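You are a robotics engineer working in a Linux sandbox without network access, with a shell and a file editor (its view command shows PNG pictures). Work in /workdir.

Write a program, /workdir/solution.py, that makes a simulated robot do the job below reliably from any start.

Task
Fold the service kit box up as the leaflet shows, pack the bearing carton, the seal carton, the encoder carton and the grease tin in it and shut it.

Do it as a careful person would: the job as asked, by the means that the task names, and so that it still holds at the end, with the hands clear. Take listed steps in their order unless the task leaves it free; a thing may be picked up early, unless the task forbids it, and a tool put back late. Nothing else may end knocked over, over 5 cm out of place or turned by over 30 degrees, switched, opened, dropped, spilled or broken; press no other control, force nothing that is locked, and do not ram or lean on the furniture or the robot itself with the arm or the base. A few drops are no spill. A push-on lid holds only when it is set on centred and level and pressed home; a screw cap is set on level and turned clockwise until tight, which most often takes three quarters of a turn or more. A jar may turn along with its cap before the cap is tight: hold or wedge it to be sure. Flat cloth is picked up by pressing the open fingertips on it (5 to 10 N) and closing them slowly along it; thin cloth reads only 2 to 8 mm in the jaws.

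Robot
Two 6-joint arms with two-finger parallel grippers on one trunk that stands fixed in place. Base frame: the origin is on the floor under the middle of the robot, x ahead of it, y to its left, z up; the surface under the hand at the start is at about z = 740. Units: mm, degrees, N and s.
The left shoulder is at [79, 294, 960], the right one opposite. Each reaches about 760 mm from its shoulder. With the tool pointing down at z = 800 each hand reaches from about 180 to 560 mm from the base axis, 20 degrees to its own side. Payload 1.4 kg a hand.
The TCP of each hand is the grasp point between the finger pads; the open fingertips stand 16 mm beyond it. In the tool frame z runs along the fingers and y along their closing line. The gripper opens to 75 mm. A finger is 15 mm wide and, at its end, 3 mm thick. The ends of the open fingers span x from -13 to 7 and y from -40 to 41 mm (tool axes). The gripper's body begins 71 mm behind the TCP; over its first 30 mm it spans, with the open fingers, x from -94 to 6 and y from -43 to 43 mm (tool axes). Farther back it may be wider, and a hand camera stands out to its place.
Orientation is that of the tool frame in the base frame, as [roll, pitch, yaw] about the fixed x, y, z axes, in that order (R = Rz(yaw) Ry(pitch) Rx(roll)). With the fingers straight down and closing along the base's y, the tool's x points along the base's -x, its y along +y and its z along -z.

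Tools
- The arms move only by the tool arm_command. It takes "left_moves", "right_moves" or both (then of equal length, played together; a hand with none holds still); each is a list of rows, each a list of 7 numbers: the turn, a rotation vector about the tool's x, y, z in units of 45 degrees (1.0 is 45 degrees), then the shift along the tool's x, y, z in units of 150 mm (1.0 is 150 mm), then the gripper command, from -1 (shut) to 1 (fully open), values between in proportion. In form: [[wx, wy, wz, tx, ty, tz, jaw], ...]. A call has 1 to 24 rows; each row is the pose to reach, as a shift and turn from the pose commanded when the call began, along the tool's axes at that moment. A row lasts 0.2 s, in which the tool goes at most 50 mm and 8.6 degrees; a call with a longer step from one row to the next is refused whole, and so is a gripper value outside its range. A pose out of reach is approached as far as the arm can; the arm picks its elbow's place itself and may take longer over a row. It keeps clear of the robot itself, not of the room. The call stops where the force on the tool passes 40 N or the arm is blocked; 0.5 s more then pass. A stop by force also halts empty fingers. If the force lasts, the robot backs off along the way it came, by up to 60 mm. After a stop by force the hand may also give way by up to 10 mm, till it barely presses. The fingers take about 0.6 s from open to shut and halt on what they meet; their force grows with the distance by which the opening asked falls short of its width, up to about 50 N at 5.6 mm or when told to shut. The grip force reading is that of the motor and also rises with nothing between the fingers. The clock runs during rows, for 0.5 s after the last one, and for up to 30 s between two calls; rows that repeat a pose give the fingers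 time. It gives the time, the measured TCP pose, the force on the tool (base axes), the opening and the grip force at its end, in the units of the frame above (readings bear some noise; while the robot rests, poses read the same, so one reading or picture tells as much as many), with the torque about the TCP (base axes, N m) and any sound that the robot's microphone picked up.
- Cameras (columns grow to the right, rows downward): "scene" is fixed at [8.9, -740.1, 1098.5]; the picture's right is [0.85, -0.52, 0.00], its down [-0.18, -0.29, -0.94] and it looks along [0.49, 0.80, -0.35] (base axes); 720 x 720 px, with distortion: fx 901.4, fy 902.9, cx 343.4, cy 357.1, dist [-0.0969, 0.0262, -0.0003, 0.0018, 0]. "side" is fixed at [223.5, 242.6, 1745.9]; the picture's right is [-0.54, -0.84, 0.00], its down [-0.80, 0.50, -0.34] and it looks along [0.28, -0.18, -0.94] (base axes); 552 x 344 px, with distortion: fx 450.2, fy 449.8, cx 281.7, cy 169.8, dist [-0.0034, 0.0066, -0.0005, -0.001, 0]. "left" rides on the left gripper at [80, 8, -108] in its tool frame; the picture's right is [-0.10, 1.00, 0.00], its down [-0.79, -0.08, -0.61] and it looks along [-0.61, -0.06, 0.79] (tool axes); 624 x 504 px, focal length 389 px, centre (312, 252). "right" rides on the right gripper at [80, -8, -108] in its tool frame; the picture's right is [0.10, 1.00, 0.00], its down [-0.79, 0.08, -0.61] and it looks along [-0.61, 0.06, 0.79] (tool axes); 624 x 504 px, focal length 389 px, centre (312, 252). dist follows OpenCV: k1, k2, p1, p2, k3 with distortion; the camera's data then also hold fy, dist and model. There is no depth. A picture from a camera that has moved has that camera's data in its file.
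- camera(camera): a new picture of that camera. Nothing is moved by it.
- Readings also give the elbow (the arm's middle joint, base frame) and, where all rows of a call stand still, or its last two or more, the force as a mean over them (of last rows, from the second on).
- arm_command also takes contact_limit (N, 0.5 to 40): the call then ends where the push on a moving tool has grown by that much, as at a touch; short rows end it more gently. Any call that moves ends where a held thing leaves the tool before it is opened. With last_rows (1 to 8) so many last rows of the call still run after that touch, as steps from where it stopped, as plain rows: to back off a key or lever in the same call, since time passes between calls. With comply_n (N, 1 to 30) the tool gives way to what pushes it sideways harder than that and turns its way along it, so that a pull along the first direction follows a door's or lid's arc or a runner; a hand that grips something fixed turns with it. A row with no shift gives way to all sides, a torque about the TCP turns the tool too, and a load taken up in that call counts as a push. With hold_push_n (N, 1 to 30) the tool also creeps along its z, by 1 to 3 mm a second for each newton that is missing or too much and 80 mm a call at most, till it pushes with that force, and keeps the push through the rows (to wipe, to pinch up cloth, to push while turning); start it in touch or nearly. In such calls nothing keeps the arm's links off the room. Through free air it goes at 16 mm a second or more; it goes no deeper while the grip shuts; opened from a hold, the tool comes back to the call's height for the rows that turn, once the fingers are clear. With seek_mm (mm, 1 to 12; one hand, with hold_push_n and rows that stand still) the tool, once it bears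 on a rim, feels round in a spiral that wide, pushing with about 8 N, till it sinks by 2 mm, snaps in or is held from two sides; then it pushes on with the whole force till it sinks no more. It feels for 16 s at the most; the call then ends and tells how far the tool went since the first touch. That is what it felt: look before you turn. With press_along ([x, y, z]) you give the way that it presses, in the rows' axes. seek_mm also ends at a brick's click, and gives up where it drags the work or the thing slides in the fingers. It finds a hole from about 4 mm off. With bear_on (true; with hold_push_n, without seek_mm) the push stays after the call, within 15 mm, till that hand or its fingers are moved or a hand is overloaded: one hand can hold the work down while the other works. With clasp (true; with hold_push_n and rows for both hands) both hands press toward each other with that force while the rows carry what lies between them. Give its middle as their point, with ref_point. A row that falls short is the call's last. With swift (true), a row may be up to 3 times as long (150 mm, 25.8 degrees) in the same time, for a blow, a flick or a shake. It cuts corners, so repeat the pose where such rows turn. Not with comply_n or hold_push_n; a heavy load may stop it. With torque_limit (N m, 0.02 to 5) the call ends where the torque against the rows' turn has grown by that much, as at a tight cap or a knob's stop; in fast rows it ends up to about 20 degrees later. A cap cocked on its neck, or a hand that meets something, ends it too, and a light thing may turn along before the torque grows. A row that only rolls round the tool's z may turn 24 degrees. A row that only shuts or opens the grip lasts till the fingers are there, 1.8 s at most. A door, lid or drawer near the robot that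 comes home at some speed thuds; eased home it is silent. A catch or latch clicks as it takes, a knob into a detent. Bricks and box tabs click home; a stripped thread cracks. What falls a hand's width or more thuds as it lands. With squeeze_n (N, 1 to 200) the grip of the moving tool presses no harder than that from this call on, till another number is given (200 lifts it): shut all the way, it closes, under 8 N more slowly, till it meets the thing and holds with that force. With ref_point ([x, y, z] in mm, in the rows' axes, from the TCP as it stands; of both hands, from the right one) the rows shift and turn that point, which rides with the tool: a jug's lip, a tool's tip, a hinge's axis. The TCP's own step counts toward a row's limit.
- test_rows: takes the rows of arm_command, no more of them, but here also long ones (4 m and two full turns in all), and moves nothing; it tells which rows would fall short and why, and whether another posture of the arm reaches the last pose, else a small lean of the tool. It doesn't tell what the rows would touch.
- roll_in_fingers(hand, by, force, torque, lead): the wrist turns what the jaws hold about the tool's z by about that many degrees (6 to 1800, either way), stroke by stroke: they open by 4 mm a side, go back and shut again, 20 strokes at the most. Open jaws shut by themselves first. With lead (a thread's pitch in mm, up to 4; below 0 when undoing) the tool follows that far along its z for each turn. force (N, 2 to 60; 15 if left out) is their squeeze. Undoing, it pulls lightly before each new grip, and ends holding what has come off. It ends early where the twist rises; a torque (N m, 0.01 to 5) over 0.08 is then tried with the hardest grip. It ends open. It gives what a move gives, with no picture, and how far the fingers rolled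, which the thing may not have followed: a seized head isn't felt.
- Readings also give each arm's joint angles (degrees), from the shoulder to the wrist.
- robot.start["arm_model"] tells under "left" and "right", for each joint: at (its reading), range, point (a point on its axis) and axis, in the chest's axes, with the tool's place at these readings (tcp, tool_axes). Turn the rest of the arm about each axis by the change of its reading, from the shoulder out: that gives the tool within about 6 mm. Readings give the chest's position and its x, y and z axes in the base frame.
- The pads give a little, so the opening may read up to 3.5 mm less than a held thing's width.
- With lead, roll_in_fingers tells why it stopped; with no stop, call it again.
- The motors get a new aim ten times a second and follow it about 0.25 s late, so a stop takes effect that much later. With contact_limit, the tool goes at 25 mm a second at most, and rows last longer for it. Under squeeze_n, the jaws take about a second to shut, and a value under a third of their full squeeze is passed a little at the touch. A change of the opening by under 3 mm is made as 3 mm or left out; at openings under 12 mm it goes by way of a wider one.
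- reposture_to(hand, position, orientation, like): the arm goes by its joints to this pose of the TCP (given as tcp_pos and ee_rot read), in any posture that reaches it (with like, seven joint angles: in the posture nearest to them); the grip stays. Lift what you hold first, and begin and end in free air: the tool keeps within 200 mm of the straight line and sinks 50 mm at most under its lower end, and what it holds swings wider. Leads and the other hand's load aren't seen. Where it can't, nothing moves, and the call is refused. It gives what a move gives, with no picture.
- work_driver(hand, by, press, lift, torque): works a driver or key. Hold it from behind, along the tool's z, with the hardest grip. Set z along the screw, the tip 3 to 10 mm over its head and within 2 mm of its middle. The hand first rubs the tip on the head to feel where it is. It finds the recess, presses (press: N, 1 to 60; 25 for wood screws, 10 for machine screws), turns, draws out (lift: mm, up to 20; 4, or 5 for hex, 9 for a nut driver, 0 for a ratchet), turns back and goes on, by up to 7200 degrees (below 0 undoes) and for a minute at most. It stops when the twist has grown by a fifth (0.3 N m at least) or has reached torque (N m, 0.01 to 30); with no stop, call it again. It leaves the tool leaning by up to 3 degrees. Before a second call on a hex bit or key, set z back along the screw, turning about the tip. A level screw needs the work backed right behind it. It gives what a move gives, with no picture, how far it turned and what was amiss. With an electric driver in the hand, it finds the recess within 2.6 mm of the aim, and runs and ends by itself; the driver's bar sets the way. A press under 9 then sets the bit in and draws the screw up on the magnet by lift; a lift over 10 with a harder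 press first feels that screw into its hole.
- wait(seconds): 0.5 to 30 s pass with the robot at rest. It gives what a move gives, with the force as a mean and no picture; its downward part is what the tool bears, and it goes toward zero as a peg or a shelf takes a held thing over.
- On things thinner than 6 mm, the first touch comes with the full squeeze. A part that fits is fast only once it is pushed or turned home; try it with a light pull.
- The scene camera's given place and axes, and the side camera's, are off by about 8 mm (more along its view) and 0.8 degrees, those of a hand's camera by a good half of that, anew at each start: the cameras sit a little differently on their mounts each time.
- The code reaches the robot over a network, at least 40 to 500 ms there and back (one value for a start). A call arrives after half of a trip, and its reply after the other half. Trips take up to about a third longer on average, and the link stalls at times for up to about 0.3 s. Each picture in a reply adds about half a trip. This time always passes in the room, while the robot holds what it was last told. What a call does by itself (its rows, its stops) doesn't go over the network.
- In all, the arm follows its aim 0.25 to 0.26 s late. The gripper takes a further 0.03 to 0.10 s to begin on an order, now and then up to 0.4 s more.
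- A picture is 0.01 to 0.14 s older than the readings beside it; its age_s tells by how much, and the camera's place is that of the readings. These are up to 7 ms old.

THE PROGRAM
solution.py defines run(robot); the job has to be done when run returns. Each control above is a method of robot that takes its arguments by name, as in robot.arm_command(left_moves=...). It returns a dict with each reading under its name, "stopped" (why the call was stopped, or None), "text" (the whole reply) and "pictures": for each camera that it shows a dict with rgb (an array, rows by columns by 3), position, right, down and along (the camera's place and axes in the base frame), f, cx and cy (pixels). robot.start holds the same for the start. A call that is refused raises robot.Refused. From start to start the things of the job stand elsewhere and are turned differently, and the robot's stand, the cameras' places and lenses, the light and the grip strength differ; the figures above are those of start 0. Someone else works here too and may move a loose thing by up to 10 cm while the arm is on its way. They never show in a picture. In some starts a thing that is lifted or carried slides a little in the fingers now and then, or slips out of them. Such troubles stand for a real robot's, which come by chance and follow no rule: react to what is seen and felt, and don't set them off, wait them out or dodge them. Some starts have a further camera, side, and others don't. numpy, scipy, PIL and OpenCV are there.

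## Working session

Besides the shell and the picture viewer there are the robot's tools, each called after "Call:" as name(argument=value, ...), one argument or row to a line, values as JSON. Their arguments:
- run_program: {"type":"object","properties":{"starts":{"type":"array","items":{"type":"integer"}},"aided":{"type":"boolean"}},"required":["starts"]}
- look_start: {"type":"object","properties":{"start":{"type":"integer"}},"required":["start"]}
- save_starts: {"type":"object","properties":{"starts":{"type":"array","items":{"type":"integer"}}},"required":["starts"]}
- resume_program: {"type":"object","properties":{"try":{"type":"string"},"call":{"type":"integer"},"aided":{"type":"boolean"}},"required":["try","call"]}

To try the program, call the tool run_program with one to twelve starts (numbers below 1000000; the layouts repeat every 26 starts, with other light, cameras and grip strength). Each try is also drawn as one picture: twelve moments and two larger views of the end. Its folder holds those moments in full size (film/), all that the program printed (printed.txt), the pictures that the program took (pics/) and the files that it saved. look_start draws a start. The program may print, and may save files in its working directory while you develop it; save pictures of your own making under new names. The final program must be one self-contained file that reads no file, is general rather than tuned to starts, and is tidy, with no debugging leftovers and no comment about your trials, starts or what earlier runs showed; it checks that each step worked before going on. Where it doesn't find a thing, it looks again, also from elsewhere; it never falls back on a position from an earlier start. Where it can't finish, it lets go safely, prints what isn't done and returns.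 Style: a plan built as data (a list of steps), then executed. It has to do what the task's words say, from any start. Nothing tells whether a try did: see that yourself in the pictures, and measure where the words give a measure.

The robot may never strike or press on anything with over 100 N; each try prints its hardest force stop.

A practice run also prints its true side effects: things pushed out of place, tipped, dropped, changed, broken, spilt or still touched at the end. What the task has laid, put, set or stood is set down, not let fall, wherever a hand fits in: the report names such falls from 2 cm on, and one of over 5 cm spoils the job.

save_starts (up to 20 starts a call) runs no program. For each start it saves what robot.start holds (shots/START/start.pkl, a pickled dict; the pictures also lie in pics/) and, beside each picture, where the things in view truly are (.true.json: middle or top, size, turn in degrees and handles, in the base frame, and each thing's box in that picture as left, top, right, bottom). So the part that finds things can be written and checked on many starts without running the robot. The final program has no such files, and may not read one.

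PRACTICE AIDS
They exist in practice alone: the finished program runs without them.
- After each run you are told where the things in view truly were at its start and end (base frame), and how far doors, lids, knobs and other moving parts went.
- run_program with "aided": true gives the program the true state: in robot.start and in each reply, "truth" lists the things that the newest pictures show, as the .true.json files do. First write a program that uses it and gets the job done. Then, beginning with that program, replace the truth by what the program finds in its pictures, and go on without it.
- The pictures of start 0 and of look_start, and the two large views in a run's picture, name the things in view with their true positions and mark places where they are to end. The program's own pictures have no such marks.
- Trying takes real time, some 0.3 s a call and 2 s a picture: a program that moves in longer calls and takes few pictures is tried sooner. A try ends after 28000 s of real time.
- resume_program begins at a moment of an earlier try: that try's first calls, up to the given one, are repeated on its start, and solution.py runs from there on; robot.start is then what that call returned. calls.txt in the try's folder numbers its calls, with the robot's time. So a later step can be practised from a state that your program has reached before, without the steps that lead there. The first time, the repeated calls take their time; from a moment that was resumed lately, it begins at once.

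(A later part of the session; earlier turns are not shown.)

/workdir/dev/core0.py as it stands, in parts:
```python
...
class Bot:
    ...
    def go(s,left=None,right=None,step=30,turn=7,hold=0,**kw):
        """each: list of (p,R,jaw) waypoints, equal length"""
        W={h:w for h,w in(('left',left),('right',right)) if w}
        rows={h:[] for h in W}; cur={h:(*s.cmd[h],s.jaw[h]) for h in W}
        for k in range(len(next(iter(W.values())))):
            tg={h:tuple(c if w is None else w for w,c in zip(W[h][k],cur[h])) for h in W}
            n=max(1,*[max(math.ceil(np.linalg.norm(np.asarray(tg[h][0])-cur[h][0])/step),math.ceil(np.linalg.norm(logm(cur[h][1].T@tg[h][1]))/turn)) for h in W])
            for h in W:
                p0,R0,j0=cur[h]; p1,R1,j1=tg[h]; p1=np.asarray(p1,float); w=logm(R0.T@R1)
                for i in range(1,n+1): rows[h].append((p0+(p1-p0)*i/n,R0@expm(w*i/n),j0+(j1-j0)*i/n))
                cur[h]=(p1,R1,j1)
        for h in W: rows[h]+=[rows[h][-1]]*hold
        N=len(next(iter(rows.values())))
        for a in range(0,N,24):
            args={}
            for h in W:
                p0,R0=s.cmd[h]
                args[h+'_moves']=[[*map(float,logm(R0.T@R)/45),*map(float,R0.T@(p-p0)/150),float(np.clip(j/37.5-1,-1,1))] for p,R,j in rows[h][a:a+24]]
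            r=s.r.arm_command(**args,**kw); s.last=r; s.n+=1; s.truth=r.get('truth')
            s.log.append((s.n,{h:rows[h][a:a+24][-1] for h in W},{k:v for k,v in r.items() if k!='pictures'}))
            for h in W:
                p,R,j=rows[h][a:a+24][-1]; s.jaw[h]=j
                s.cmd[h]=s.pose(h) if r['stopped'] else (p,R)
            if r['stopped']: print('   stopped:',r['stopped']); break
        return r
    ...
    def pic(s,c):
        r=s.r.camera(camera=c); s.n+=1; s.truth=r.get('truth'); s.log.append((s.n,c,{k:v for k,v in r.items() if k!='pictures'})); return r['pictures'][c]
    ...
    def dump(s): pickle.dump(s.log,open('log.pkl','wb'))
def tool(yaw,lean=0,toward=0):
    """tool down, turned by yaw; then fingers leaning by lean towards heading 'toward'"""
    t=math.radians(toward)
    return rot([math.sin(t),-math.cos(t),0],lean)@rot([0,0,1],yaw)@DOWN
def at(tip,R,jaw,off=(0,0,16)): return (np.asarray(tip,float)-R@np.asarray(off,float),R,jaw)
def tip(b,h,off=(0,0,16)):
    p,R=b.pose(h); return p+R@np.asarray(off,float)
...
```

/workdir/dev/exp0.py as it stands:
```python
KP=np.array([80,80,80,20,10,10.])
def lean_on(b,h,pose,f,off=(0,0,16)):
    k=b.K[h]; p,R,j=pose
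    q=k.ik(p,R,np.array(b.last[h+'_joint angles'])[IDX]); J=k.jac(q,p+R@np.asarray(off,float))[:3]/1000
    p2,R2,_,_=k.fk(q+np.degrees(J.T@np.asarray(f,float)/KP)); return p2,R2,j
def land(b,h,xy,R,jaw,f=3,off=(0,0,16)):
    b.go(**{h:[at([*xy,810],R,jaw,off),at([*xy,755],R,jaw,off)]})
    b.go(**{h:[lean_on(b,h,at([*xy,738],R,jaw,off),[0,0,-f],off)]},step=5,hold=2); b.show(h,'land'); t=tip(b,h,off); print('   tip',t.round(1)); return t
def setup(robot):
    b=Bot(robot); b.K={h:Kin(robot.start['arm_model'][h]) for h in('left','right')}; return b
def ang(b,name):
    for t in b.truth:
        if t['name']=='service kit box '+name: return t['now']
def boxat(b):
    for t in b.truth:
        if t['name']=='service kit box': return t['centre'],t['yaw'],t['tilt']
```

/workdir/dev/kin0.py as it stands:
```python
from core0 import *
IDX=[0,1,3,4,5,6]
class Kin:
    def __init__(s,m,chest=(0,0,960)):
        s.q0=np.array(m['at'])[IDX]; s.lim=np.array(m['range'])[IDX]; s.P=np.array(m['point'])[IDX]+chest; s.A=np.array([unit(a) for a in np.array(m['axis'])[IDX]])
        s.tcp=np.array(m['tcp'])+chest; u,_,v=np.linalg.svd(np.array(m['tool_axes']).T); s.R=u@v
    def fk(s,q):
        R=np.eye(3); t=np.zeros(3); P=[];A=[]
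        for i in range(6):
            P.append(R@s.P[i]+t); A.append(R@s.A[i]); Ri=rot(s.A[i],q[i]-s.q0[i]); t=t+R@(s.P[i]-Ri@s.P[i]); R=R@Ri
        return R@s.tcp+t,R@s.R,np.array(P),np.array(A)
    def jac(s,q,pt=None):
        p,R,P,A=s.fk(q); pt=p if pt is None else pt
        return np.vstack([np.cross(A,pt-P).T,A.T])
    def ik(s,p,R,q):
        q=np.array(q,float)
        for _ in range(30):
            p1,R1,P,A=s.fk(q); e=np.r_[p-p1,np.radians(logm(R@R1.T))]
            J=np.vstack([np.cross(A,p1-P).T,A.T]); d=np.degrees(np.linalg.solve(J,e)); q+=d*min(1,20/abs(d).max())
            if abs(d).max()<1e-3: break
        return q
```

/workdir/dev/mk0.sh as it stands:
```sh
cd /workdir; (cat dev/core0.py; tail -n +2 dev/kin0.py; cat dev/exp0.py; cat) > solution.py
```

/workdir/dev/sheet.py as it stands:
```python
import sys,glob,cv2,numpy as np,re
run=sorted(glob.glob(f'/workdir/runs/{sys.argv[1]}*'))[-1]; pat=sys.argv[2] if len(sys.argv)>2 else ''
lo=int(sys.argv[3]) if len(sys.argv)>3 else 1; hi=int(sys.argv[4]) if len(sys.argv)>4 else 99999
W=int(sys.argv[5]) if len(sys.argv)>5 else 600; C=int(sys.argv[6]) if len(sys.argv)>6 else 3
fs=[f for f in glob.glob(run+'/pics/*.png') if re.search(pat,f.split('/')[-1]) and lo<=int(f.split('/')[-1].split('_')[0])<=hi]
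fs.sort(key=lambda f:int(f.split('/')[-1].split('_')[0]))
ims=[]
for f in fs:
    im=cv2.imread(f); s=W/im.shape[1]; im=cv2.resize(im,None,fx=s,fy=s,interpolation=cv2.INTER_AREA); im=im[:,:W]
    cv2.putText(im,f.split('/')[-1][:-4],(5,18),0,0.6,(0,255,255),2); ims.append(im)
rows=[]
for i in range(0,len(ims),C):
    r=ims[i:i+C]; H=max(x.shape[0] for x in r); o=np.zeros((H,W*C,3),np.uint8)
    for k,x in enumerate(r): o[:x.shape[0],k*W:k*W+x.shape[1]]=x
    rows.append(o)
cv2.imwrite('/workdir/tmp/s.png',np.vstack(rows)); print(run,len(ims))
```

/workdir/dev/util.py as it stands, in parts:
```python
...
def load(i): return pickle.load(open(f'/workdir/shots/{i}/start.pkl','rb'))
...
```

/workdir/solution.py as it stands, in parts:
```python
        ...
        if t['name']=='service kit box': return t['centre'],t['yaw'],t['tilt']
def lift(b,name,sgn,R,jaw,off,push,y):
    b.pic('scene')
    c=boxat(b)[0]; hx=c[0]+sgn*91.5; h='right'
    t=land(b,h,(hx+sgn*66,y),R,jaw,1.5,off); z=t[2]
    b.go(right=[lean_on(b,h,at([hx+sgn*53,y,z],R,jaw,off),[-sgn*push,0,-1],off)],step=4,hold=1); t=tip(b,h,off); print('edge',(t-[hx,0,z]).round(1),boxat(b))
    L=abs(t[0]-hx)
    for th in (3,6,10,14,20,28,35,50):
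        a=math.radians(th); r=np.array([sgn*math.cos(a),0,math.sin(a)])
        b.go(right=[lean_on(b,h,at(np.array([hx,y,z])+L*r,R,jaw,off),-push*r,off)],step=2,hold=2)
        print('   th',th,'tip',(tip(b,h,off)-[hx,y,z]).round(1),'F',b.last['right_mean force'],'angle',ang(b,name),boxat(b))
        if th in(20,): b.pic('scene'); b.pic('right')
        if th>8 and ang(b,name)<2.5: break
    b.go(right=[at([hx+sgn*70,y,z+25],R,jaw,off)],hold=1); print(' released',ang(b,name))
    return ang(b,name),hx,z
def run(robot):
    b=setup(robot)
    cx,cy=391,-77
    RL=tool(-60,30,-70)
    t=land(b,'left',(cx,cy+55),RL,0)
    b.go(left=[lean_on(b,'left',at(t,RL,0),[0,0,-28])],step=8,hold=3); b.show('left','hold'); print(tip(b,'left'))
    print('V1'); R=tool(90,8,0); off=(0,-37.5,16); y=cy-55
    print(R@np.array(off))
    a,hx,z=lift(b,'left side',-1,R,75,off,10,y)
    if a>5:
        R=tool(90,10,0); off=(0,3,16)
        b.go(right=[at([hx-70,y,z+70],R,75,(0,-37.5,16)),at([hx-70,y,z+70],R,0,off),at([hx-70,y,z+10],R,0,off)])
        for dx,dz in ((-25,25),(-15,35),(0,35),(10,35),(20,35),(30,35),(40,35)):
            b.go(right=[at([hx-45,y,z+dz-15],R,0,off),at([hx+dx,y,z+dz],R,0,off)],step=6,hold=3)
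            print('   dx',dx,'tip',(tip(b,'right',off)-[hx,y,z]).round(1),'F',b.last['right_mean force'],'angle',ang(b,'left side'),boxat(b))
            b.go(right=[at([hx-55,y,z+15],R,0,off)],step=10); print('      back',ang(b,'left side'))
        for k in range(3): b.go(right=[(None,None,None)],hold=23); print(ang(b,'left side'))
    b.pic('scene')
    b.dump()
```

Call:
run_program(
  starts=[17],
  aided=true,
)

```text
start 17: the program ran to its end; ended at 33 s after 14 calls; force stops 0; side effects: sk box is still touched; picture: runs/007_start17/film.png
truly, at the start (base frame, mm): service kit box middle [391.0, -77.0, 741.0], turned 0.0 degrees; bearing carton middle [302.0, -438.0, 748.0], turned 109.0 degrees; service kit box inside top [391.0, -75.0, 743.0], turned 0.0 degrees; seal carton middle [438.0, -441.0, 748.0], turned -105.0 degrees; encoder carton middle [551.0, 367.0, 749.0], turned 67.0 degrees; grease tin middle [265.0, 311.0, 749.0], turned 45.0 degrees; service kit box left back ear middle [273.0, 31.0, 741.0], turned to 0.0 degrees (shut 90.0, open 0.0); service kit box left lid wing middle [284.0, 138.0, 741.0], turned to 0.0 degrees (shut 90.0, open 0.0); service kit box back wall middle [391.0, 31.0, 741.0], turned to -0.0 degrees (shut 90.0, open 0.0); service kit box left side middle [272.0, -76.0, 741.0], turned to 0.0 degrees (shut 90.0, open 0.0); service kit box lid middle [391.0, 134.0, 741.0], turned to 0.0 degrees (shut 90.0, open 0.0); service kit box left front ear middle [272.0, -184.0, 741.0], turned to -0.0 degrees (shut 90.0, open 0.0); service kit box front wall middle [390.0, -185.0, 741.0], turned to -0.0 degrees (shut 90.0, open 0.0); service kit box wall top middle [390.0, -215.0, 741.0], turned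 to -0.0 degrees (shut 90.0, open 0.0); service kit box inner wall middle [390.0, -244.0, 741.0], turned to -0.0 degrees (shut 90.0, open 0.0); service kit box lid flap middle [391.0, 233.0, 741.0], turned to 0.0 degrees (shut 90.0, open 0.0)
truly, at the end (base frame, mm): service kit box middle [391.0, -77.0, 741.0], turned 0.0 degrees; bearing carton middle [302.0, -438.0, 748.0], turned 109.0 degrees; service kit box inside top [391.0, -75.0, 743.0], turned 0.0 degrees; seal carton middle [438.0, -441.0, 748.0], turned -105.0 degrees; encoder carton middle [551.0, 367.0, 749.0], turned 67.0 degrees; grease tin middle [265.0, 311.0, 749.0], turned 45.0 degrees; service kit box back wall middle [391.0, 31.0, 741.0], turned to 0.1 degrees (shut 90.0, open 0.0); service kit box right back ear middle [509.0, 30.0, 742.0], turned to 0.1 degrees (shut 90.0, open 0.0); service kit box left back ear middle [273.0, 31.0, 742.0], turned to 0.1 degrees (shut 90.0, open 0.0); service kit box right side middle [509.0, -77.0, 742.0], turned to 0.1 degrees (shut 90.0, open 0.0); service kit box left side middle [273.0, -77.0, 742.0], turned to 0.1 degrees (shut 90.0, open 0.0); service kit box lid middle [391.0, 134.0, 742.0], turned to -0.1 degrees (shut 90.0, open 0.0); service kit box front wall middle [390.0, -185.0, 742.0], turned to -0.0 degrees (shut 90.0, open 0.0); service kit box right lid wing middle [499.0, 137.0, 742.0], turned to 0.0 degrees (shut 90.0, open 0.0); service kit box left lid wing middle [284.0, 138.0, 742.0], turned to -0.0 degrees (shut 90.0, open 0.0); service kit box wall top middle [390.0, -215.0, 742.0], turned to -0.0 degrees (shut 90.0, open 0.0)
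truly, parts that move: service kit box left back ear turns from 90 (shut) to 0 (open) degrees: 0 at the start, 0 to 0.1 on the way, 0.1 at the end; service kit box left lid wing turns from 90 (shut) to 0 (open) degrees: 0 at the start, 0 to 0 on the way, -0 at the end; service kit box back wall turns from 90 (shut) to 0 (open) degrees: -0 at the start, -0 to 0.1 on the way, 0.1 at the end; service kit box left side turns from 90 (shut) to 0 (open) degrees: 0 at the start, 0 to 0.1 on the way, 0.1 at the end; service kit box lid turns from 90 (shut) to 0 (open) degrees: 0 at the start, -0.1 to 0 on the way, -0.1 at the end; service kit box left front ear turns from 90 (shut) to 0 (open) degrees: -0 at the start, -0 to -0 on the way, -0 at the end; service kit box front wall turns from 90 (shut) to 0 (open) degrees: -0 at the start, -0 to -0 on the way, -0 at the end; service kit box wall top turns from 90 (shut) to 0 (open) degrees: -0 at the start, -0 to -0 on the way, -0 at the end
2 land left [386.9 -13.9 763.6] err [ 5.3 -7.  22.2] [-1.5 -1.1 -0. ] F [-3.7, 2.6, 10.9] [-2.83, 2.39, 10.3] w 0.0 q [40.1, 40.9, 0.0, 103.4, 9.4, 75.6, -16.3]
   tip [389.6 -21.4 749.7]
3 hold left [381.8  -8.3 753.9] err [ 63.5 -70.8  72.2] [-15.3 -11.5  -0.6] F [-1.4, 0.6, 26.9] [-1.93, 0.44, 27.21] w 0.0 q [40.2, 41.6, 0.0, 104.6, 8.7, 76.2, -16.4]
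[384.37555023 -15.49434196 739.84268928]
V1
[ 3.93618222e+01 -8.32667268e-15 -1.06252978e+01]
6 land right [ 210.1 -139.2  853.3] err [ 18.4  -6.5 106.1] [  1.5   0.5 -17.1] F [1.2, 0.8, 1.6]  w 74.9 q [54.9, 2.1, 0.0, 132.8, 41.7, 95.8, -18.1]
   tip [ 247.5 -150.4  841.7]
edge [   1.3 -162.4  122.3] ([391.0, -77.0, 741.0], 0.0, 0)
   th 3 tip [ 53.  -49.  125.9] F [-1.99, -0.8, -0.94] angle 0.1 ([391.0, -77.0, 741.0], 0.0, 0)
   th 6 tip [ 54.  -47.3 124.9] F [-1.54, -0.91, -1.19] angle 0.1 ([391.0, -77.0, 741.0], 0.0, 0)
   th 10 tip [ 53.  -46.8 123.4] F [-0.3, 0.53, 0.39] angle 0.1 ([391.0, -77.0, 741.0], 0.0, 0)
 released 0.1
```

```bash
cd /workdir; python3 - <<'E'
import pickle,glob
for run in ('007','006'):
  L=pickle.load(open(glob.glob(f'/workdir/runs/{run}*/log.pkl')[0],'rb'))
  for l in L:
    x=[x for x in l[2]['text'].split('\n') if 'reach' in x]
    if x: print(run,l[0],x)
E
sed -i "s|            for h in W:\n                p,R,j=rows|XX|" dev/core0.py
python3 - <<'E'
s=open('/workdir/dev/core0.py').read()
s=s.replace("            if r['stopped']: print","            for x in r['text'].split('\\n'):\n                if 'reach' in x or 'sound' in x: print('   !',s.n,x)\n            if r['stopped']: print")
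open('/workdir/dev/core0.py','w').write(s)
s=open('/workdir/solution.py').read()
s=s[s.index('def lift(b'):].replace('(0,-37.5,16)','(0,37.5,16)').replace('off=(0,3,16)','off=(0,-3,16)').replace('[0,0,-28]','[0,0,-24]').replace('tool(-60,30,-70)','tool(-60,30,-85)')
open('/workdir/tmp/e.py','w').write(s)
E
bash dev/mk0.sh < tmp/e.py
```

```text
007 5 ["right hand out of reach, approached as far as the arm can: row 11 (row 11: the arm would meet the robot's body; short by 7.0 mm and 3.0 degrees)"]
007 6 ["right hand out of reach, approached as far as the arm can: row 1 (row 1: the arm would meet the robot's body; short by 4.0 mm and 0.0 degrees)"]
006 27 ["right hand out of reach, approached as far as the arm can: row 2 (row 2: the arm would meet the robot's body; short by 7.0 mm and 0.0 degrees)"]
006 30 ["right hand out of reach, approached as far as the arm can: row 6 (row 6: the arm can't take that pose from this posture; short by 7.0 mm and 2.0 degrees)"]
006 41 ['right hand out of reach, approached as far as the arm can: row 3 (row 3: joint 4 at its end (1 is at the shoulder); short by 16.0 mm and 0.0 degrees)']
```

Call:
run_program(
  starts=[17],
  aided=true,
)

```text
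start 17: the program ran to its end; ended at 30 s after 13 calls; force stops 0; side effects: sk box is still touched; picture: runs/008_start17/film.png
truly, at the start (base frame, mm): service kit box middle [391.0, -77.0, 741.0], turned 0.0 degrees; bearing carton middle [302.0, -438.0, 748.0], turned 109.0 degrees; service kit box inside top [391.0, -75.0, 743.0], turned 0.0 degrees; seal carton middle [438.0, -441.0, 748.0], turned -105.0 degrees; encoder carton middle [551.0, 367.0, 749.0], turned 67.0 degrees; grease tin middle [265.0, 311.0, 749.0], turned 45.0 degrees; service kit box left back ear middle [273.0, 31.0, 741.0], turned to 0.0 degrees (shut 90.0, open 0.0); service kit box left lid wing middle [284.0, 138.0, 741.0], turned to 0.0 degrees (shut 90.0, open 0.0); service kit box back wall middle [391.0, 31.0, 741.0], turned to -0.0 degrees (shut 90.0, open 0.0); service kit box left side middle [272.0, -76.0, 741.0], turned to 0.0 degrees (shut 90.0, open 0.0); service kit box lid middle [391.0, 134.0, 741.0], turned to 0.0 degrees (shut 90.0, open 0.0); service kit box left front ear middle [272.0, -184.0, 741.0], turned to -0.0 degrees (shut 90.0, open 0.0); service kit box front wall middle [390.0, -185.0, 741.0], turned to -0.0 degrees (shut 90.0, open 0.0); service kit box wall top middle [390.0, -215.0, 741.0], turned to -0.0 degrees (shut 90.0, open 0.0); service kit box inner wall middle [390.0, -244.0, 741.0], turned to -0.0 degrees (shut 90.0, open 0.0); service kit box lid flap middle [391.0, 233.0, 741.0], turned to 0.0 degrees (shut 90.0, open 0.0)
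truly, at the end (base frame, mm): service kit box middle [391.0, -77.0, 741.0], turned 0.0 degrees; bearing carton middle [302.0, -438.0, 748.0], turned 109.0 degrees; service kit box inside top [391.0, -75.0, 743.0], turned 0.0 degrees; seal carton middle [438.0, -441.0, 748.0], turned -105.0 degrees; encoder carton middle [551.0, 367.0, 749.0], turned 67.0 degrees; grease tin middle [265.0, 311.0, 749.0], turned 45.0 degrees; service kit box back wall middle [391.0, 32.0, 741.0], turned to 0.1 degrees (shut 90.0, open 0.0); service kit box left front ear middle [273.0, -184.0, 742.0], turned to -0.0 degrees (shut 90.0, open 0.0); service kit box left side middle [273.0, -76.0, 742.0], turned to 0.1 degrees (shut 90.0, open 0.0); service kit box right back ear middle [509.0, 31.0, 742.0], turned to 0.1 degrees (shut 90.0, open 0.0); service kit box left back ear middle [273.0, 31.0, 742.0], turned to 0.1 degrees (shut 90.0, open 0.0); service kit box right side middle [509.0, -77.0, 742.0], turned to 0.1 degrees (shut 90.0, open 0.0); service kit box lid middle [391.0, 135.0, 742.0], turned to -0.1 degrees (shut 90.0, open 0.0); service kit box front wall middle [391.0, -185.0, 742.0], turned to -0.0 degrees (shut 90.0, open 0.0); service kit box wall top middle [391.0, -215.0, 742.0], turned to -0.0 degrees (shut 90.0, open 0.0); service kit box inner wall middle [390.0, -244.0, 742.0], turned to -0.0 degrees (shut 90.0, open 0.0)
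truly, parts that move: service kit box left back ear turns from 90 (shut) to 0 (open) degrees: 0 at the start, 0 to 0.1 on the way, 0.1 at the end; service kit box left lid wing turns from 90 (shut) to 0 (open) degrees: 0 at the start, 0 to 0 on the way, 0 at the end; service kit box back wall turns from 90 (shut) to 0 (open) degrees: -0 at the start, -0 to 0.1 on the way, 0.1 at the end; service kit box left side turns from 90 (shut) to 0 (open) degrees: 0 at the start, 0 to 0.1 on the way, 0.1 at the end; service kit box lid turns from 90 (shut) to 0 (open) degrees: 0 at the start, -0.1 to 0 on the way, -0.1 at the end; service kit box left front ear turns from 90 (shut) to 0 (open) degrees: -0 at the start, -0 to -0 on the way, -0 at the end; service kit box front wall turns from 90 (shut) to 0 (open) degrees: -0 at the start, -0 to -0 on the way, -0 at the end; service kit box wall top turns from 90 (shut) to 0 (open) degrees: -0 at the start, -0 to -0 on the way, -0 at the end
2 land left [389.  -13.6 764. ] err [ 4.  -6.9 22.4] [-1.5 -1.  -0.1] F [-1.3, 0.6, 9.6] [-1.15, 0.99, 9.01] w 0.0 q [37.6, 44.4, 0.0, 96.2, 18.2, 68.8, -18.2]
   tip [389.7 -21.5 750.1]
3 hold left [387.8 -10.7 759.5] err [ 45.8 -59.2  68.2] [-13.9  -7.5  -0.3] F [-0.8, -0.2, 22.8] [-1.67, 0.17, 23.24] w 0.0 q [37.5, 44.7, 0.0, 96.8, 17.7, 69.0, -18.3]
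[388.4978907  -18.46670447 745.52891378]
V1
[-3.49082830e+01  8.32667268e-15 -2.10632804e+01]
6 land right [ 267.6 -130.3  762.5] err [0.4 2.3 4.9] [ 0.3 -0.2 -0.3] F [-0.6, 0.3, 6.3] [-0.04, 0.38, 7.14] w 74.9 q [49.0, 23.1, 0.0, 133.8, 17.7, 95.8, -40.9]
   tip [ 232.7 -130.   741.5]
edge [  -3.1 -122.2   12.7] ([391.0, -77.0, 741.0], 0.0, 0)
   th 3 tip [21.4  1.7 24.6] F [-16.56, -5.72, 10.66] angle 0.1 ([391.0, -77.0, 741.0], 0.0, 0)
   th 6 tip [21.4  1.7 24.6] F [-14.49, -3.89, 10.92] angle 0.1 ([391.0, -77.0, 741.0], 0.0, 0)
   th 10 tip [21.6  1.9 24.4] F [-14.8, -4.88, 12.81] angle 0.1 ([391.0, -77.0, 741.0], 0.0, 0)
 released 0.1
```

```bash
cd /workdir; python3 - <<'E'
s=open('/workdir/tmp/e.py').read()
s=s.replace("[-sgn*push,0,-1],off)],step=4,hold=1)","[-sgn*push,0,-6],off)],step=4,hold=1)").replace("    L=abs(t[0]-hx)\n","    L=abs(t[0]-hx)\n    if L<45: return 0,hx,z\n")
s=s.replace("for th in (3,6,10,14,20,28,35,50):","for th in (0,3,6,10,14,20,28,35,50):").replace("th>8","th>12").replace('cy+55','cy+65')
open('/workdir/tmp/e.py','w').write(s)
E
bash dev/mk0.sh < tmp/e.py
```

```text
(no output)
```

Call:
run_program(
  starts=[17],
  aided=true,
)

```text
start 17: the program ran to its end; ended at 19 s after 8 calls; force stops 0; side effects: sk box is still touched; sk box left side is still touched; picture: runs/009_start17/film.png
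truly, at the start (base frame, mm): service kit box middle [391.0, -77.0, 741.0], turned 0.0 degrees; bearing carton middle [302.0, -438.0, 748.0], turned 109.0 degrees; service kit box inside top [391.0, -75.0, 743.0], turned 0.0 degrees; seal carton middle [438.0, -441.0, 748.0], turned -105.0 degrees; encoder carton middle [551.0, 367.0, 749.0], turned 67.0 degrees; grease tin middle [265.0, 311.0, 749.0], turned 45.0 degrees; service kit box left back ear middle [273.0, 31.0, 741.0], turned to 0.0 degrees (shut 90.0, open 0.0); service kit box left lid wing middle [284.0, 138.0, 741.0], turned to 0.0 degrees (shut 90.0, open 0.0); service kit box back wall middle [391.0, 31.0, 741.0], turned to -0.0 degrees (shut 90.0, open 0.0); service kit box left side middle [272.0, -76.0, 741.0], turned to 0.0 degrees (shut 90.0, open 0.0); service kit box lid middle [391.0, 134.0, 741.0], turned to 0.0 degrees (shut 90.0, open 0.0); service kit box left front ear middle [272.0, -184.0, 741.0], turned to -0.0 degrees (shut 90.0, open 0.0); service kit box front wall middle [390.0, -185.0, 741.0], turned to -0.0 degrees (shut 90.0, open 0.0); service kit box wall top middle [390.0, -215.0, 741.0], turned to -0.0 degrees (shut 90.0, open 0.0); service kit box inner wall middle [390.0, -244.0, 741.0], turned to -0.0 degrees (shut 90.0, open 0.0); service kit box lid flap middle [391.0, 233.0, 741.0], turned to 0.0 degrees (shut 90.0, open 0.0)
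truly, at the end (base frame, mm): service kit box middle [393.0, -77.0, 741.0], turned 1.0 degrees; bearing carton middle [302.0, -438.0, 748.0], turned 109.0 degrees; service kit box inside top [393.0, -76.0, 743.0], turned 1.0 degrees; seal carton middle [438.0, -441.0, 748.0], turned -105.0 degrees; encoder carton middle [551.0, 367.0, 749.0], turned 67.0 degrees; grease tin middle [265.0, 311.0, 749.0], turned 45.0 degrees; service kit box back wall middle [391.0, 31.0, 741.0], turned to 0.1 degrees (shut 90.0, open 0.0); service kit box left side middle [275.0, -79.0, 742.0], turned to 1.2 degrees (shut 90.0, open 0.0); service kit box left front ear middle [277.0, -187.0, 742.0], turned to -0.0 degrees (shut 90.0, open 0.0); service kit box right back ear middle [509.0, 32.0, 742.0], turned to 0.1 degrees (shut 90.0, open 0.0); service kit box left back ear middle [274.0, 28.0, 742.0], turned to 0.1 degrees (shut 90.0, open 0.0); service kit box front wall middle [395.0, -186.0, 742.0], turned to -0.0 degrees (shut 90.0, open 0.0); service kit box lid middle [390.0, 134.0, 742.0], turned to -0.1 degrees (shut 90.0, open 0.0); service kit box right side middle [511.0, -75.0, 742.0], turned to 0.1 degrees (shut 90.0, open 0.0); service kit box wall top middle [396.0, -216.0, 742.0], turned to -0.0 degrees (shut 90.0, open 0.0); service kit box inner wall middle [396.0, -245.0, 742.0], turned to -0.0 degrees (shut 90.0, open 0.0)
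truly, parts that move: service kit box left back ear turns from 90 (shut) to 0 (open) degrees: 0 at the start, 0 to 0.1 on the way, 0.1 at the end; service kit box left lid wing turns from 90 (shut) to 0 (open) degrees: 0 at the start, 0 to 0 on the way, 0 at the end; service kit box back wall turns from 90 (shut) to 0 (open) degrees: -0 at the start, -0 to 0.1 on the way, 0.1 at the end; service kit box left side turns from 90 (shut) to 0 (open) degrees: 0 at the start, 0 to 1.2 on the way, 1.2 at the end; service kit box lid turns from 90 (shut) to 0 (open) degrees: 0 at the start, -0.1 to 0 on the way, -0.1 at the end; service kit box left front ear turns from 90 (shut) to 0 (open) degrees: -0 at the start, -0 to -0 on the way, -0 at the end; service kit box front wall turns from 90 (shut) to 0 (open) degrees: -0 at the start, -0 to -0 on the way, -0 at the end; service kit box wall top turns from 90 (shut) to 0 (open) degrees: -0 at the start, -0 to -0 on the way, -0 at the end
2 land left [389.1  -3.2 763.9] err [ 4.2 -6.3 22. ] [-1.5 -1.   0. ] F [-1.2, 0.8, 10.2] [-1.14, 1.24, 9.64] w 0.0 q [36.5, 43.4, 0.0, 98.1, 17.6, 68.4, -19.2]
   tip [389.8 -11.1 750. ]
3 hold left [3.871e+02 6.000e-01 7.584e+02] err [ 45.  -56.8  65. ] [-13.3  -7.3  -0.1] F [0.5, -0.6, 23.2] [-0.23, -0.13, 23.89] w 0.0 q [36.5, 43.9, 0.0, 98.6, 17.6, 68.9, -19.3]
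[387.77107123  -7.08274765 744.38126069]
V1
[-3.49082830e+01  8.32667268e-15 -2.10632804e+01]
6 land right [ 267.2 -130.2  762.3] err [-0.   2.4  4.7] [ 0.3 -0.2 -0.3] F [0.0, -0.1, 5.7] [-0.06, -0.06, 7.09] w 74.9 q [49.1, 23.1, 0.0, 133.8, 17.7, 95.8, -40.9]
   tip [ 232.3 -129.9  741.3]
edge [ -44.1 -132.3    1.3] ([393.0, -77.0, 741.0], 1.0, 0)
```

```bash
cd /workdir; sed -i 's/if L<45/if L<35/' tmp/e.py; bash dev/mk0.sh < tmp/e.py
```

```text
(no output)
```

Call:
run_program(
  starts=[17],
  aided=true,
)

```text
start 17: the program ran to its end; ended at 28 s after 14 calls; force stops 0; side effects: sk box is still touched; picture: runs/010_start17/film.png
truly, at the start (base frame, mm): service kit box middle [391.0, -77.0, 741.0], turned 0.0 degrees; bearing carton middle [302.0, -438.0, 748.0], turned 109.0 degrees; service kit box inside top [391.0, -75.0, 743.0], turned 0.0 degrees; seal carton middle [438.0, -441.0, 748.0], turned -105.0 degrees; encoder carton middle [551.0, 367.0, 749.0], turned 67.0 degrees; grease tin middle [265.0, 311.0, 749.0], turned 45.0 degrees; service kit box left back ear middle [273.0, 31.0, 741.0], turned to 0.0 degrees (shut 90.0, open 0.0); service kit box left lid wing middle [284.0, 138.0, 741.0], turned to 0.0 degrees (shut 90.0, open 0.0); service kit box back wall middle [391.0, 31.0, 741.0], turned to -0.0 degrees (shut 90.0, open 0.0); service kit box left side middle [272.0, -76.0, 741.0], turned to 0.0 degrees (shut 90.0, open 0.0); service kit box lid middle [391.0, 134.0, 741.0], turned to 0.0 degrees (shut 90.0, open 0.0); service kit box left front ear middle [272.0, -184.0, 741.0], turned to -0.0 degrees (shut 90.0, open 0.0); service kit box front wall middle [390.0, -185.0, 741.0], turned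 to -0.0 degrees (shut 90.0, open 0.0); service kit box wall top middle [390.0, -215.0, 741.0], turned to -0.0 degrees (shut 90.0, open 0.0); service kit box inner wall middle [390.0, -244.0, 741.0], turned to -0.0 degrees (shut 90.0, open 0.0); service kit box lid flap middle [391.0, 233.0, 741.0], turned to 0.0 degrees (shut 90.0, open 0.0)
truly, at the end (base frame, mm): service kit box middle [399.0, -78.0, 741.0], turned 3.0 degrees; bearing carton middle [302.0, -438.0, 748.0], turned 109.0 degrees; service kit box inside top [399.0, -76.0, 743.0], turned 3.0 degrees; seal carton middle [438.0, -441.0, 748.0], turned -105.0 degrees; encoder carton middle [551.0, 367.0, 749.0], turned 67.0 degrees; grease tin middle [265.0, 311.0, 749.0], turned 45.0 degrees; service kit box back wall middle [393.0, 30.0, 742.0], turned to 0.3 degrees (shut 90.0, open 0.0); service kit box left side middle [281.0, -84.0, 742.0], turned to 0.6 degrees (shut 90.0, open 0.0); service kit box left front ear middle [287.0, -192.0, 742.0], turned to -0.0 degrees (shut 90.0, open 0.0); service kit box right back ear middle [511.0, 36.0, 742.0], turned to 0.6 degrees (shut 90.0, open 0.0); service kit box left back ear middle [275.0, 23.0, 742.0], turned to 0.2 degrees (shut 90.0, open 0.0); service kit box lid middle [387.0, 133.0, 742.0], turned to -0.3 degrees (shut 90.0, open 0.0); service kit box right side middle [517.0, -72.0, 742.0], turned to 0.1 degrees (shut 90.0, open 0.0); service kit box front wall middle [405.0, -186.0, 742.0], turned to -0.0 degrees (shut 90.0, open 0.0); service kit box wall top middle [406.0, -216.0, 742.0], turned to -0.0 degrees (shut 90.0, open 0.0); service kit box right lid wing middle [495.0, 142.0, 742.0], turned to 0.0 degrees (shut 90.0, open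 0.0)
truly, parts that move: service kit box left back ear turns from 90 (shut) to 0 (open) degrees: 0 at the start, 0 to 0.2 on the way, 0.2 at the end; service kit box left lid wing turns from 90 (shut) to 0 (open) degrees: 0 at the start, 0 to 0 on the way, 0 at the end; service kit box back wall turns from 90 (shut) to 0 (open) degrees: -0 at the start, -0 to 0.5 on the way, 0.3 at the end; service kit box left side turns from 90 (shut) to 0 (open) degrees: 0 at the start, 0 to 6.4 on the way, 0.6 at the end; service kit box lid turns from 90 (shut) to 0 (open) degrees: 0 at the start, -0.3 to 0 on the way, -0.3 at the end; service kit box left front ear turns from 90 (shut) to 0 (open) degrees: -0 at the start, -0 to -0 on the way, -0 at the end; service kit box front wall turns from 90 (shut) to 0 (open) degrees: -0 at the start, -0 to -0 on the way, -0 at the end; service kit box wall top turns from 90 (shut) to 0 (open) degrees: -0 at the start, -0 to -0 on the way, -0 at the end
2 land left [389.3  -3.6 763.9] err [ 4.4 -6.7 22. ] [-1.6 -0.8  0. ] F [-1.4, 0.8, 9.9] [-1.24, 1.4, 9.34] w 0.0 q [36.5, 43.5, 0.0, 97.9, 17.8, 68.1, -19.3]
   tip [390.  -11.5 750. ]
3 hold left [387.9   0.  758.9] err [ 45.6 -57.   65.6] [-13.6  -7.4  -0.2] F [-0.3, -1.1, 22.8] [-0.97, -0.9, 23.11] w 0.0 q [36.4, 43.8, 0.0, 98.6, 17.4, 68.6, -19.5]
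[388.57377141  -7.75769754 744.92272698]
V1
[-3.49082830e+01  8.32667268e-15 -2.10632804e+01]
6 land right [ 267.5 -130.2  762.5] err [0.3 2.4 4.9] [ 0.4 -0.3 -0.2] F [-0.3, 0.2, 6.5] [-0.24, 0.34, 7.26] w 74.9 q [49.0, 23.0, 0.0, 134.0, 17.4, 95.8, -41.0]
   tip [ 232.6 -129.9  741.4]
edge [ -44.7 -133.4    0.6] ([393.0, -77.0, 741.0], 1.0, 0)
   th 0 tip [-38.   -6.8   4.6] F [-8.02, -2.33, -0.18] angle 4.2 ([398.0, -78.0, 741.0], 3.0, 0)
   th 3 tip [-37.7  -7.    4.8] F [-5.24, -0.01, -2.8] angle 4.3 ([398.0, -78.0, 741.0], 3.0, 0)
   th 6 tip [-36.9  -7.3   6. ] F [-5.74, -0.45, -3.2] angle 5.5 ([398.0, -78.0, 741.0], 3.0, 0)
   th 10 tip [-36.8  -7.4   7.3] F [-3.82, 0.5, -3.33] angle 6.4 ([399.0, -78.0, 742.0], 3.0, 0)
   th 14 tip [-8.3  4.3 14.7] F [-1.4, 0.65, -2.41] angle 0.6 ([399.0, -78.0, 741.0], 3.0, 0)
 released 0.6
```

```bash
cd /workdir; head -20 runs/010*/printed.txt; python3 dev/sheet.py 010
```

```text
2 land left [389.3  -3.6 763.9] err [ 4.4 -6.7 22. ] [-1.6 -0.8  0. ] F [-1.4, 0.8, 9.9] [-1.24, 1.4, 9.34] w 0.0 q [36.5, 43.5, 0.0, 97.9, 17.8, 68.1, -19.3]
   tip [390.  -11.5 750. ]
3 hold left [387.9   0.  758.9] err [ 45.6 -57.   65.6] [-13.6  -7.4  -0.2] F [-0.3, -1.1, 22.8] [-0.97, -0.9, 23.11] w 0.0 q [36.4, 43.8, 0.0, 98.6, 17.4, 68.6, -19.5]
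[388.57377141  -7.75769754 744.92272698]
V1
[-3.49082830e+01  8.32667268e-15 -2.10632804e+01]
6 land right [ 267.5 -130.2  762.5] err [0.3 2.4 4.9] [ 0.4 -0.3 -0.2] F [-0.3, 0.2, 6.5] [-0.24, 0.34, 7.26] w 74.9 q [49.0, 23.0, 0.0, 134.0, 17.4, 95.8, -41.0]
   tip [ 232.6 -129.9  741.4]
edge [ -44.7 -133.4    0.6] ([393.0, -77.0, 741.0], 1.0, 0)
   th 0 tip [-38.   -6.8   4.6] F [-8.02, -2.33, -0.18] angle 4.2 ([398.0, -78.0, 741.0], 3.0, 0)
   th 3 tip [-37.7  -7.    4.8] F [-5.24, -0.01, -2.8] angle 4.3 ([398.0, -78.0, 741.0], 3.0, 0)
   th 6 tip [-36.9  -7.3   6. ] F [-5.74, -0.45, -3.2] angle 5.5 ([398.0, -78.0, 741.0], 3.0, 0)
   th 10 tip [-36.8  -7.4   7.3] F [-3.82, 0.5, -3.33] angle 6.4 ([399.0, -78.0, 742.0], 3.0, 0)
   th 14 tip [-8.3  4.3 14.7] F [-1.4, 0.65, -2.41] angle 0.6 ([399.0, -78.0, 741.0], 3.0, 0)
 released 0.6
/workdir/runs/010_start17 2
```

```bash
cd /workdir; bash dev/mk0.sh <<'E'
def run(robot):
    b=setup(robot); name='left side'
    cx,cy=391,-77
    RL=tool(-60,30,-85)
    tl=land(b,'left',(cx,cy+50),RL,0)
    def hold(f): return lean_on(b,'left',at(tl,RL,0),np.array([0,0,-22])+f)
    b.go(left=[hold(0)],step=8,hold=3); tl=tip(b,'left')
    R=tool(90,8,0); off=(0,37.5,16); y=cy-55; jaw=75; push=12; sgn=-1
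    b.pic('scene')
    c=boxat(b)[0]; hx=c[0]+sgn*91.5; h='right'
    t=land(b,h,(hx+sgn*66,y),R,jaw,1.5,off); z=t[2]
    b.go(right=[lean_on(b,h,at([hx+sgn*50,y,z],R,jaw,off),[-sgn*push,0,-6],off)],left=[hold(np.array([-8,0,0]))],step=6,hold=1); t=tip(b,h,off); print('edge',(t-[hx,y,z]).round(1),boxat(b))
    L=abs(t[0]-hx)
    def arc(th,push):
        a=math.radians(th); r=np.array([sgn*math.cos(a),0,math.sin(a)])
        return lean_on(b,h,at(t+53*(r-[sgn,0,0]),R,jaw,off),-push*r,off),hold(np.array([r[0]*push*.7,0,0]))
    def rep(tag): print('   ',tag,'tip',(tip(b,h,off)-[hx,y,z]).round(1),'F',b.last.get('right_mean force',b.last['right_ft_force']),'angle',ang(b,name),boxat(b))
    for ths in ((0,5,10,15),(20,25,30),(35,40,45)):
        W=[arc(x,push) for x in ths]
        b.go(right=[w[0] for w in W],left=[w[1] for w in W]); rep(ths[-1])
        if ang(b,name)<2.5: return
    b.pic('scene'); b.pic('right')
    w=arc(45,0); b.go(right=[w[0]],left=[w[1]],step=8,hold=2); rep('no push')
    b.go(right=[at([hx-75,y,z+30],R,jaw,off)],hold=1); rep('released')
    R=tool(90,10,0); off=(0,-3,16)
    b.go(right=[at([hx-75,y,z+70],R,75,(0,37.5,16)),at([hx-75,y,z+70],R,0,off),at([hx-75,y,z+8],R,0,off)])
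    b.go(right=[at([hx-45,y,z+8],R,0,off)]); rep('under')
    for dx,dz in ((-25,30),(-12,38),(0,40),(12,40),(24,40),(36,40),(48,40)):
        b.go(right=[at([hx-45,y,z+dz-15],R,0,off),at([hx+dx,y,z+dz],R,0,off)],step=6,hold=3); rep(dx)
        b.go(right=[at([hx-55,y,z+15],R,0,off)],step=10); print('      back',ang(b,'left side'))
    for k in range(3): b.go(right=[(None,None,None)],hold=23); print(ang(b,'left side'))
    b.pic('scene')
    b.dump()
E
```

```text
(no output)
```

Call:
run_program(
  starts=[17],
  aided=true,
)

```text
start 17: the program ran to its end; ended at 19 s after 8 calls; force stops 0; side effects: sk box is still touched; picture: runs/011_start17/film.png
truly, at the start (base frame, mm): service kit box middle [391.0, -77.0, 741.0], turned 0.0 degrees; bearing carton middle [302.0, -438.0, 748.0], turned 109.0 degrees; service kit box inside top [391.0, -75.0, 743.0], turned 0.0 degrees; seal carton middle [438.0, -441.0, 748.0], turned -105.0 degrees; encoder carton middle [551.0, 367.0, 749.0], turned 67.0 degrees; grease tin middle [265.0, 311.0, 749.0], turned 45.0 degrees; service kit box left back ear middle [273.0, 31.0, 741.0], turned to 0.0 degrees (shut 90.0, open 0.0); service kit box left lid wing middle [284.0, 138.0, 741.0], turned to 0.0 degrees (shut 90.0, open 0.0); service kit box back wall middle [391.0, 31.0, 741.0], turned to -0.0 degrees (shut 90.0, open 0.0); service kit box left side middle [272.0, -76.0, 741.0], turned to 0.0 degrees (shut 90.0, open 0.0); service kit box lid middle [391.0, 134.0, 741.0], turned to 0.0 degrees (shut 90.0, open 0.0); service kit box left front ear middle [272.0, -184.0, 741.0], turned to -0.0 degrees (shut 90.0, open 0.0); service kit box front wall middle [390.0, -185.0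, 741.0], turned to -0.0 degrees (shut 90.0, open 0.0); service kit box wall top middle [390.0, -215.0, 741.0], turned to -0.0 degrees (shut 90.0, open 0.0); service kit box inner wall middle [390.0, -244.0, 741.0], turned to -0.0 degrees (shut 90.0, open 0.0); service kit box lid flap middle [391.0, 233.0, 741.0], turned to 0.0 degrees (shut 90.0, open 0.0)
truly, at the end (base frame, mm): service kit box middle [396.0, -81.0, 741.0], turned 3.0 degrees; bearing carton middle [302.0, -438.0, 748.0], turned 109.0 degrees; service kit box inside top [396.0, -79.0, 743.0], turned 3.0 degrees; seal carton middle [438.0, -441.0, 748.0], turned -105.0 degrees; encoder carton middle [551.0, 367.0, 749.0], turned 67.0 degrees; grease tin middle [265.0, 311.0, 749.0], turned 45.0 degrees; service kit box back wall middle [390.0, 27.0, 742.0], turned to 0.2 degrees (shut 90.0, open 0.0); service kit box left side middle [278.0, -87.0, 741.0], turned to 0.1 degrees (shut 90.0, open 0.0); service kit box left front ear middle [283.0, -194.0, 742.0], turned to -0.0 degrees (shut 90.0, open 0.0); service kit box front wall middle [401.0, -189.0, 742.0], turned to -0.0 degrees (shut 90.0, open 0.0); service kit box right back ear middle [508.0, 33.0, 742.0], turned to 0.1 degrees (shut 90.0, open 0.0); service kit box wall top middle [403.0, -219.0, 742.0], turned to -0.0 degrees (shut 90.0, open 0.0); service kit box left back ear middle [272.0, 21.0, 741.0], turned to 0.1 degrees (shut 90.0, open 0.0); service kit box right side middle [514.0, -75.0, 742.0], turned to 0.1 degrees (shut 90.0, open 0.0); service kit box lid middle [385.0, 130.0, 742.0], turned to -0.2 degrees (shut 90.0, open 0.0); service kit box inner wall middle [404.0, -248.0, 742.0], turned to -0.0 degrees (shut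 90.0, open 0.0)
truly, parts that move: service kit box left back ear turns from 90 (shut) to 0 (open) degrees: 0 at the start, 0 to 0.1 on the way, 0.1 at the end; service kit box left lid wing turns from 90 (shut) to 0 (open) degrees: 0 at the start, 0 to 0 on the way, 0 at the end; service kit box back wall turns from 90 (shut) to 0 (open) degrees: -0 at the start, -0 to 0.2 on the way, 0.2 at the end; service kit box left side turns from 90 (shut) to 0 (open) degrees: 0 at the start, 0 to 0.4 on the way, 0.1 at the end; service kit box lid turns from 90 (shut) to 0 (open) degrees: 0 at the start, -0.2 to 0 on the way, -0.2 at the end; service kit box left front ear turns from 90 (shut) to 0 (open) degrees: -0 at the start, -0 to -0 on the way, -0 at the end; service kit box front wall turns from 90 (shut) to 0 (open) degrees: -0 at the start, -0 to -0 on the way, -0 at the end; service kit box wall top turns from 90 (shut) to 0 (open) degrees: -0 at the start, -0 to -0 on the way, -0 at the end
2 land left [388.8 -18.5 764. ] err [ 3.8 -6.8 22.6] [-1.6 -0.8 -0.1] F [-2.2, 1.3, 9.9] [-2.57, 2.11, 8.85] w 0.0 q [38.1, 44.9, 0.0, 95.3, 18.4, 68.7, -17.7]
   tip [389.5 -26.4 750.1]
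6 land right [ 268.1 -130.6  762.5] err [0.9 2.  4.9] [ 0.3 -0.2 -0.1] F [-1.4, -0.2, 4.9] [-1.38, -0.57, 5.18] w 74.9 q [48.9, 23.1, 0.0, 133.8, 17.6, 95.8, -41.3]
   tip [ 233.2 -130.4  741.5]
edge [-44.   -2.4   0.9] ([393.0, -78.0, 741.0], 1.0, 0)
    15 tip [ 3.6  3.5 25. ] F [0.5, 0.4, -1.2] angle 0.1 ([396.0, -81.0, 741.0], 3.0, 0)
```

```bash
cd /workdir; bash dev/mk0.sh <<'E'
def run(robot):
    b=setup(robot); name='left side'
    cx,cy=457,-28
    RL=tool(-60,30,-85)
    tl=land(b,'left',(cx,cy+55),RL,0,1)
    b.pic('scene')
    b.go(left=[lean_on(b,'left',at(tl+[-55,0,0],RL,0),[-2,0,-6])],step=8,hold=3); print(boxat(b),tip(b,'left')); tl=tip(b,'left')
    b.go(left=[lean_on(b,'left',at(tl,RL,0),[0,0,-20])],step=8,hold=3); print(boxat(b))
    c,yaw,_=boxat(b)
    R=tool(90,25,0); off=(0,-3,16); y=cy-45; h='right'; z=744
    hx=c[0]-91.5-math.radians(yaw)*(y-c[1])
    def rep(tag): print('   ',tag,'tip',(tip(b,h,off)-[hx,y,z]).round(1),'F',b.last.get('right_mean force',b.last['right_ft_force']),'angle',ang(b,name),boxat(b))
    b.go(right=[at([hx-70,y,z+80],R,0,off),at([hx-70,y,z-15],R,0,off)]);b.pic('scene'); b.pic('right')
    b.go(right=[at([hx-45,y,z-12],R,0,off)],hold=2); rep('under')
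    for th in (10,20,35,50,70,90,110,125,140,155,170):
        def P(t): a=math.radians(t); return np.array([hx-42*math.cos(a),y,z+42*math.sin(a)])
        W=[at(P(t),R,0,off) for t in np.arange(max(-12,th-60),th+1,6)]
        b.go(right=W,step=10,hold=3); rep(th)
        if th==50: b.pic('scene'); b.pic('right')
        b.go(right=[at(P(t),R,0,off) for t in np.linspace(th,max(-12,min(th-45,60)),5)],step=20); print('      back',ang(b,name))
    for k in range(3): b.go(right=[(None,None,None)],hold=23); print(ang(b,'left side'))
    b.pic('scene')
    b.dump()
E
```

```text
(no output)
```

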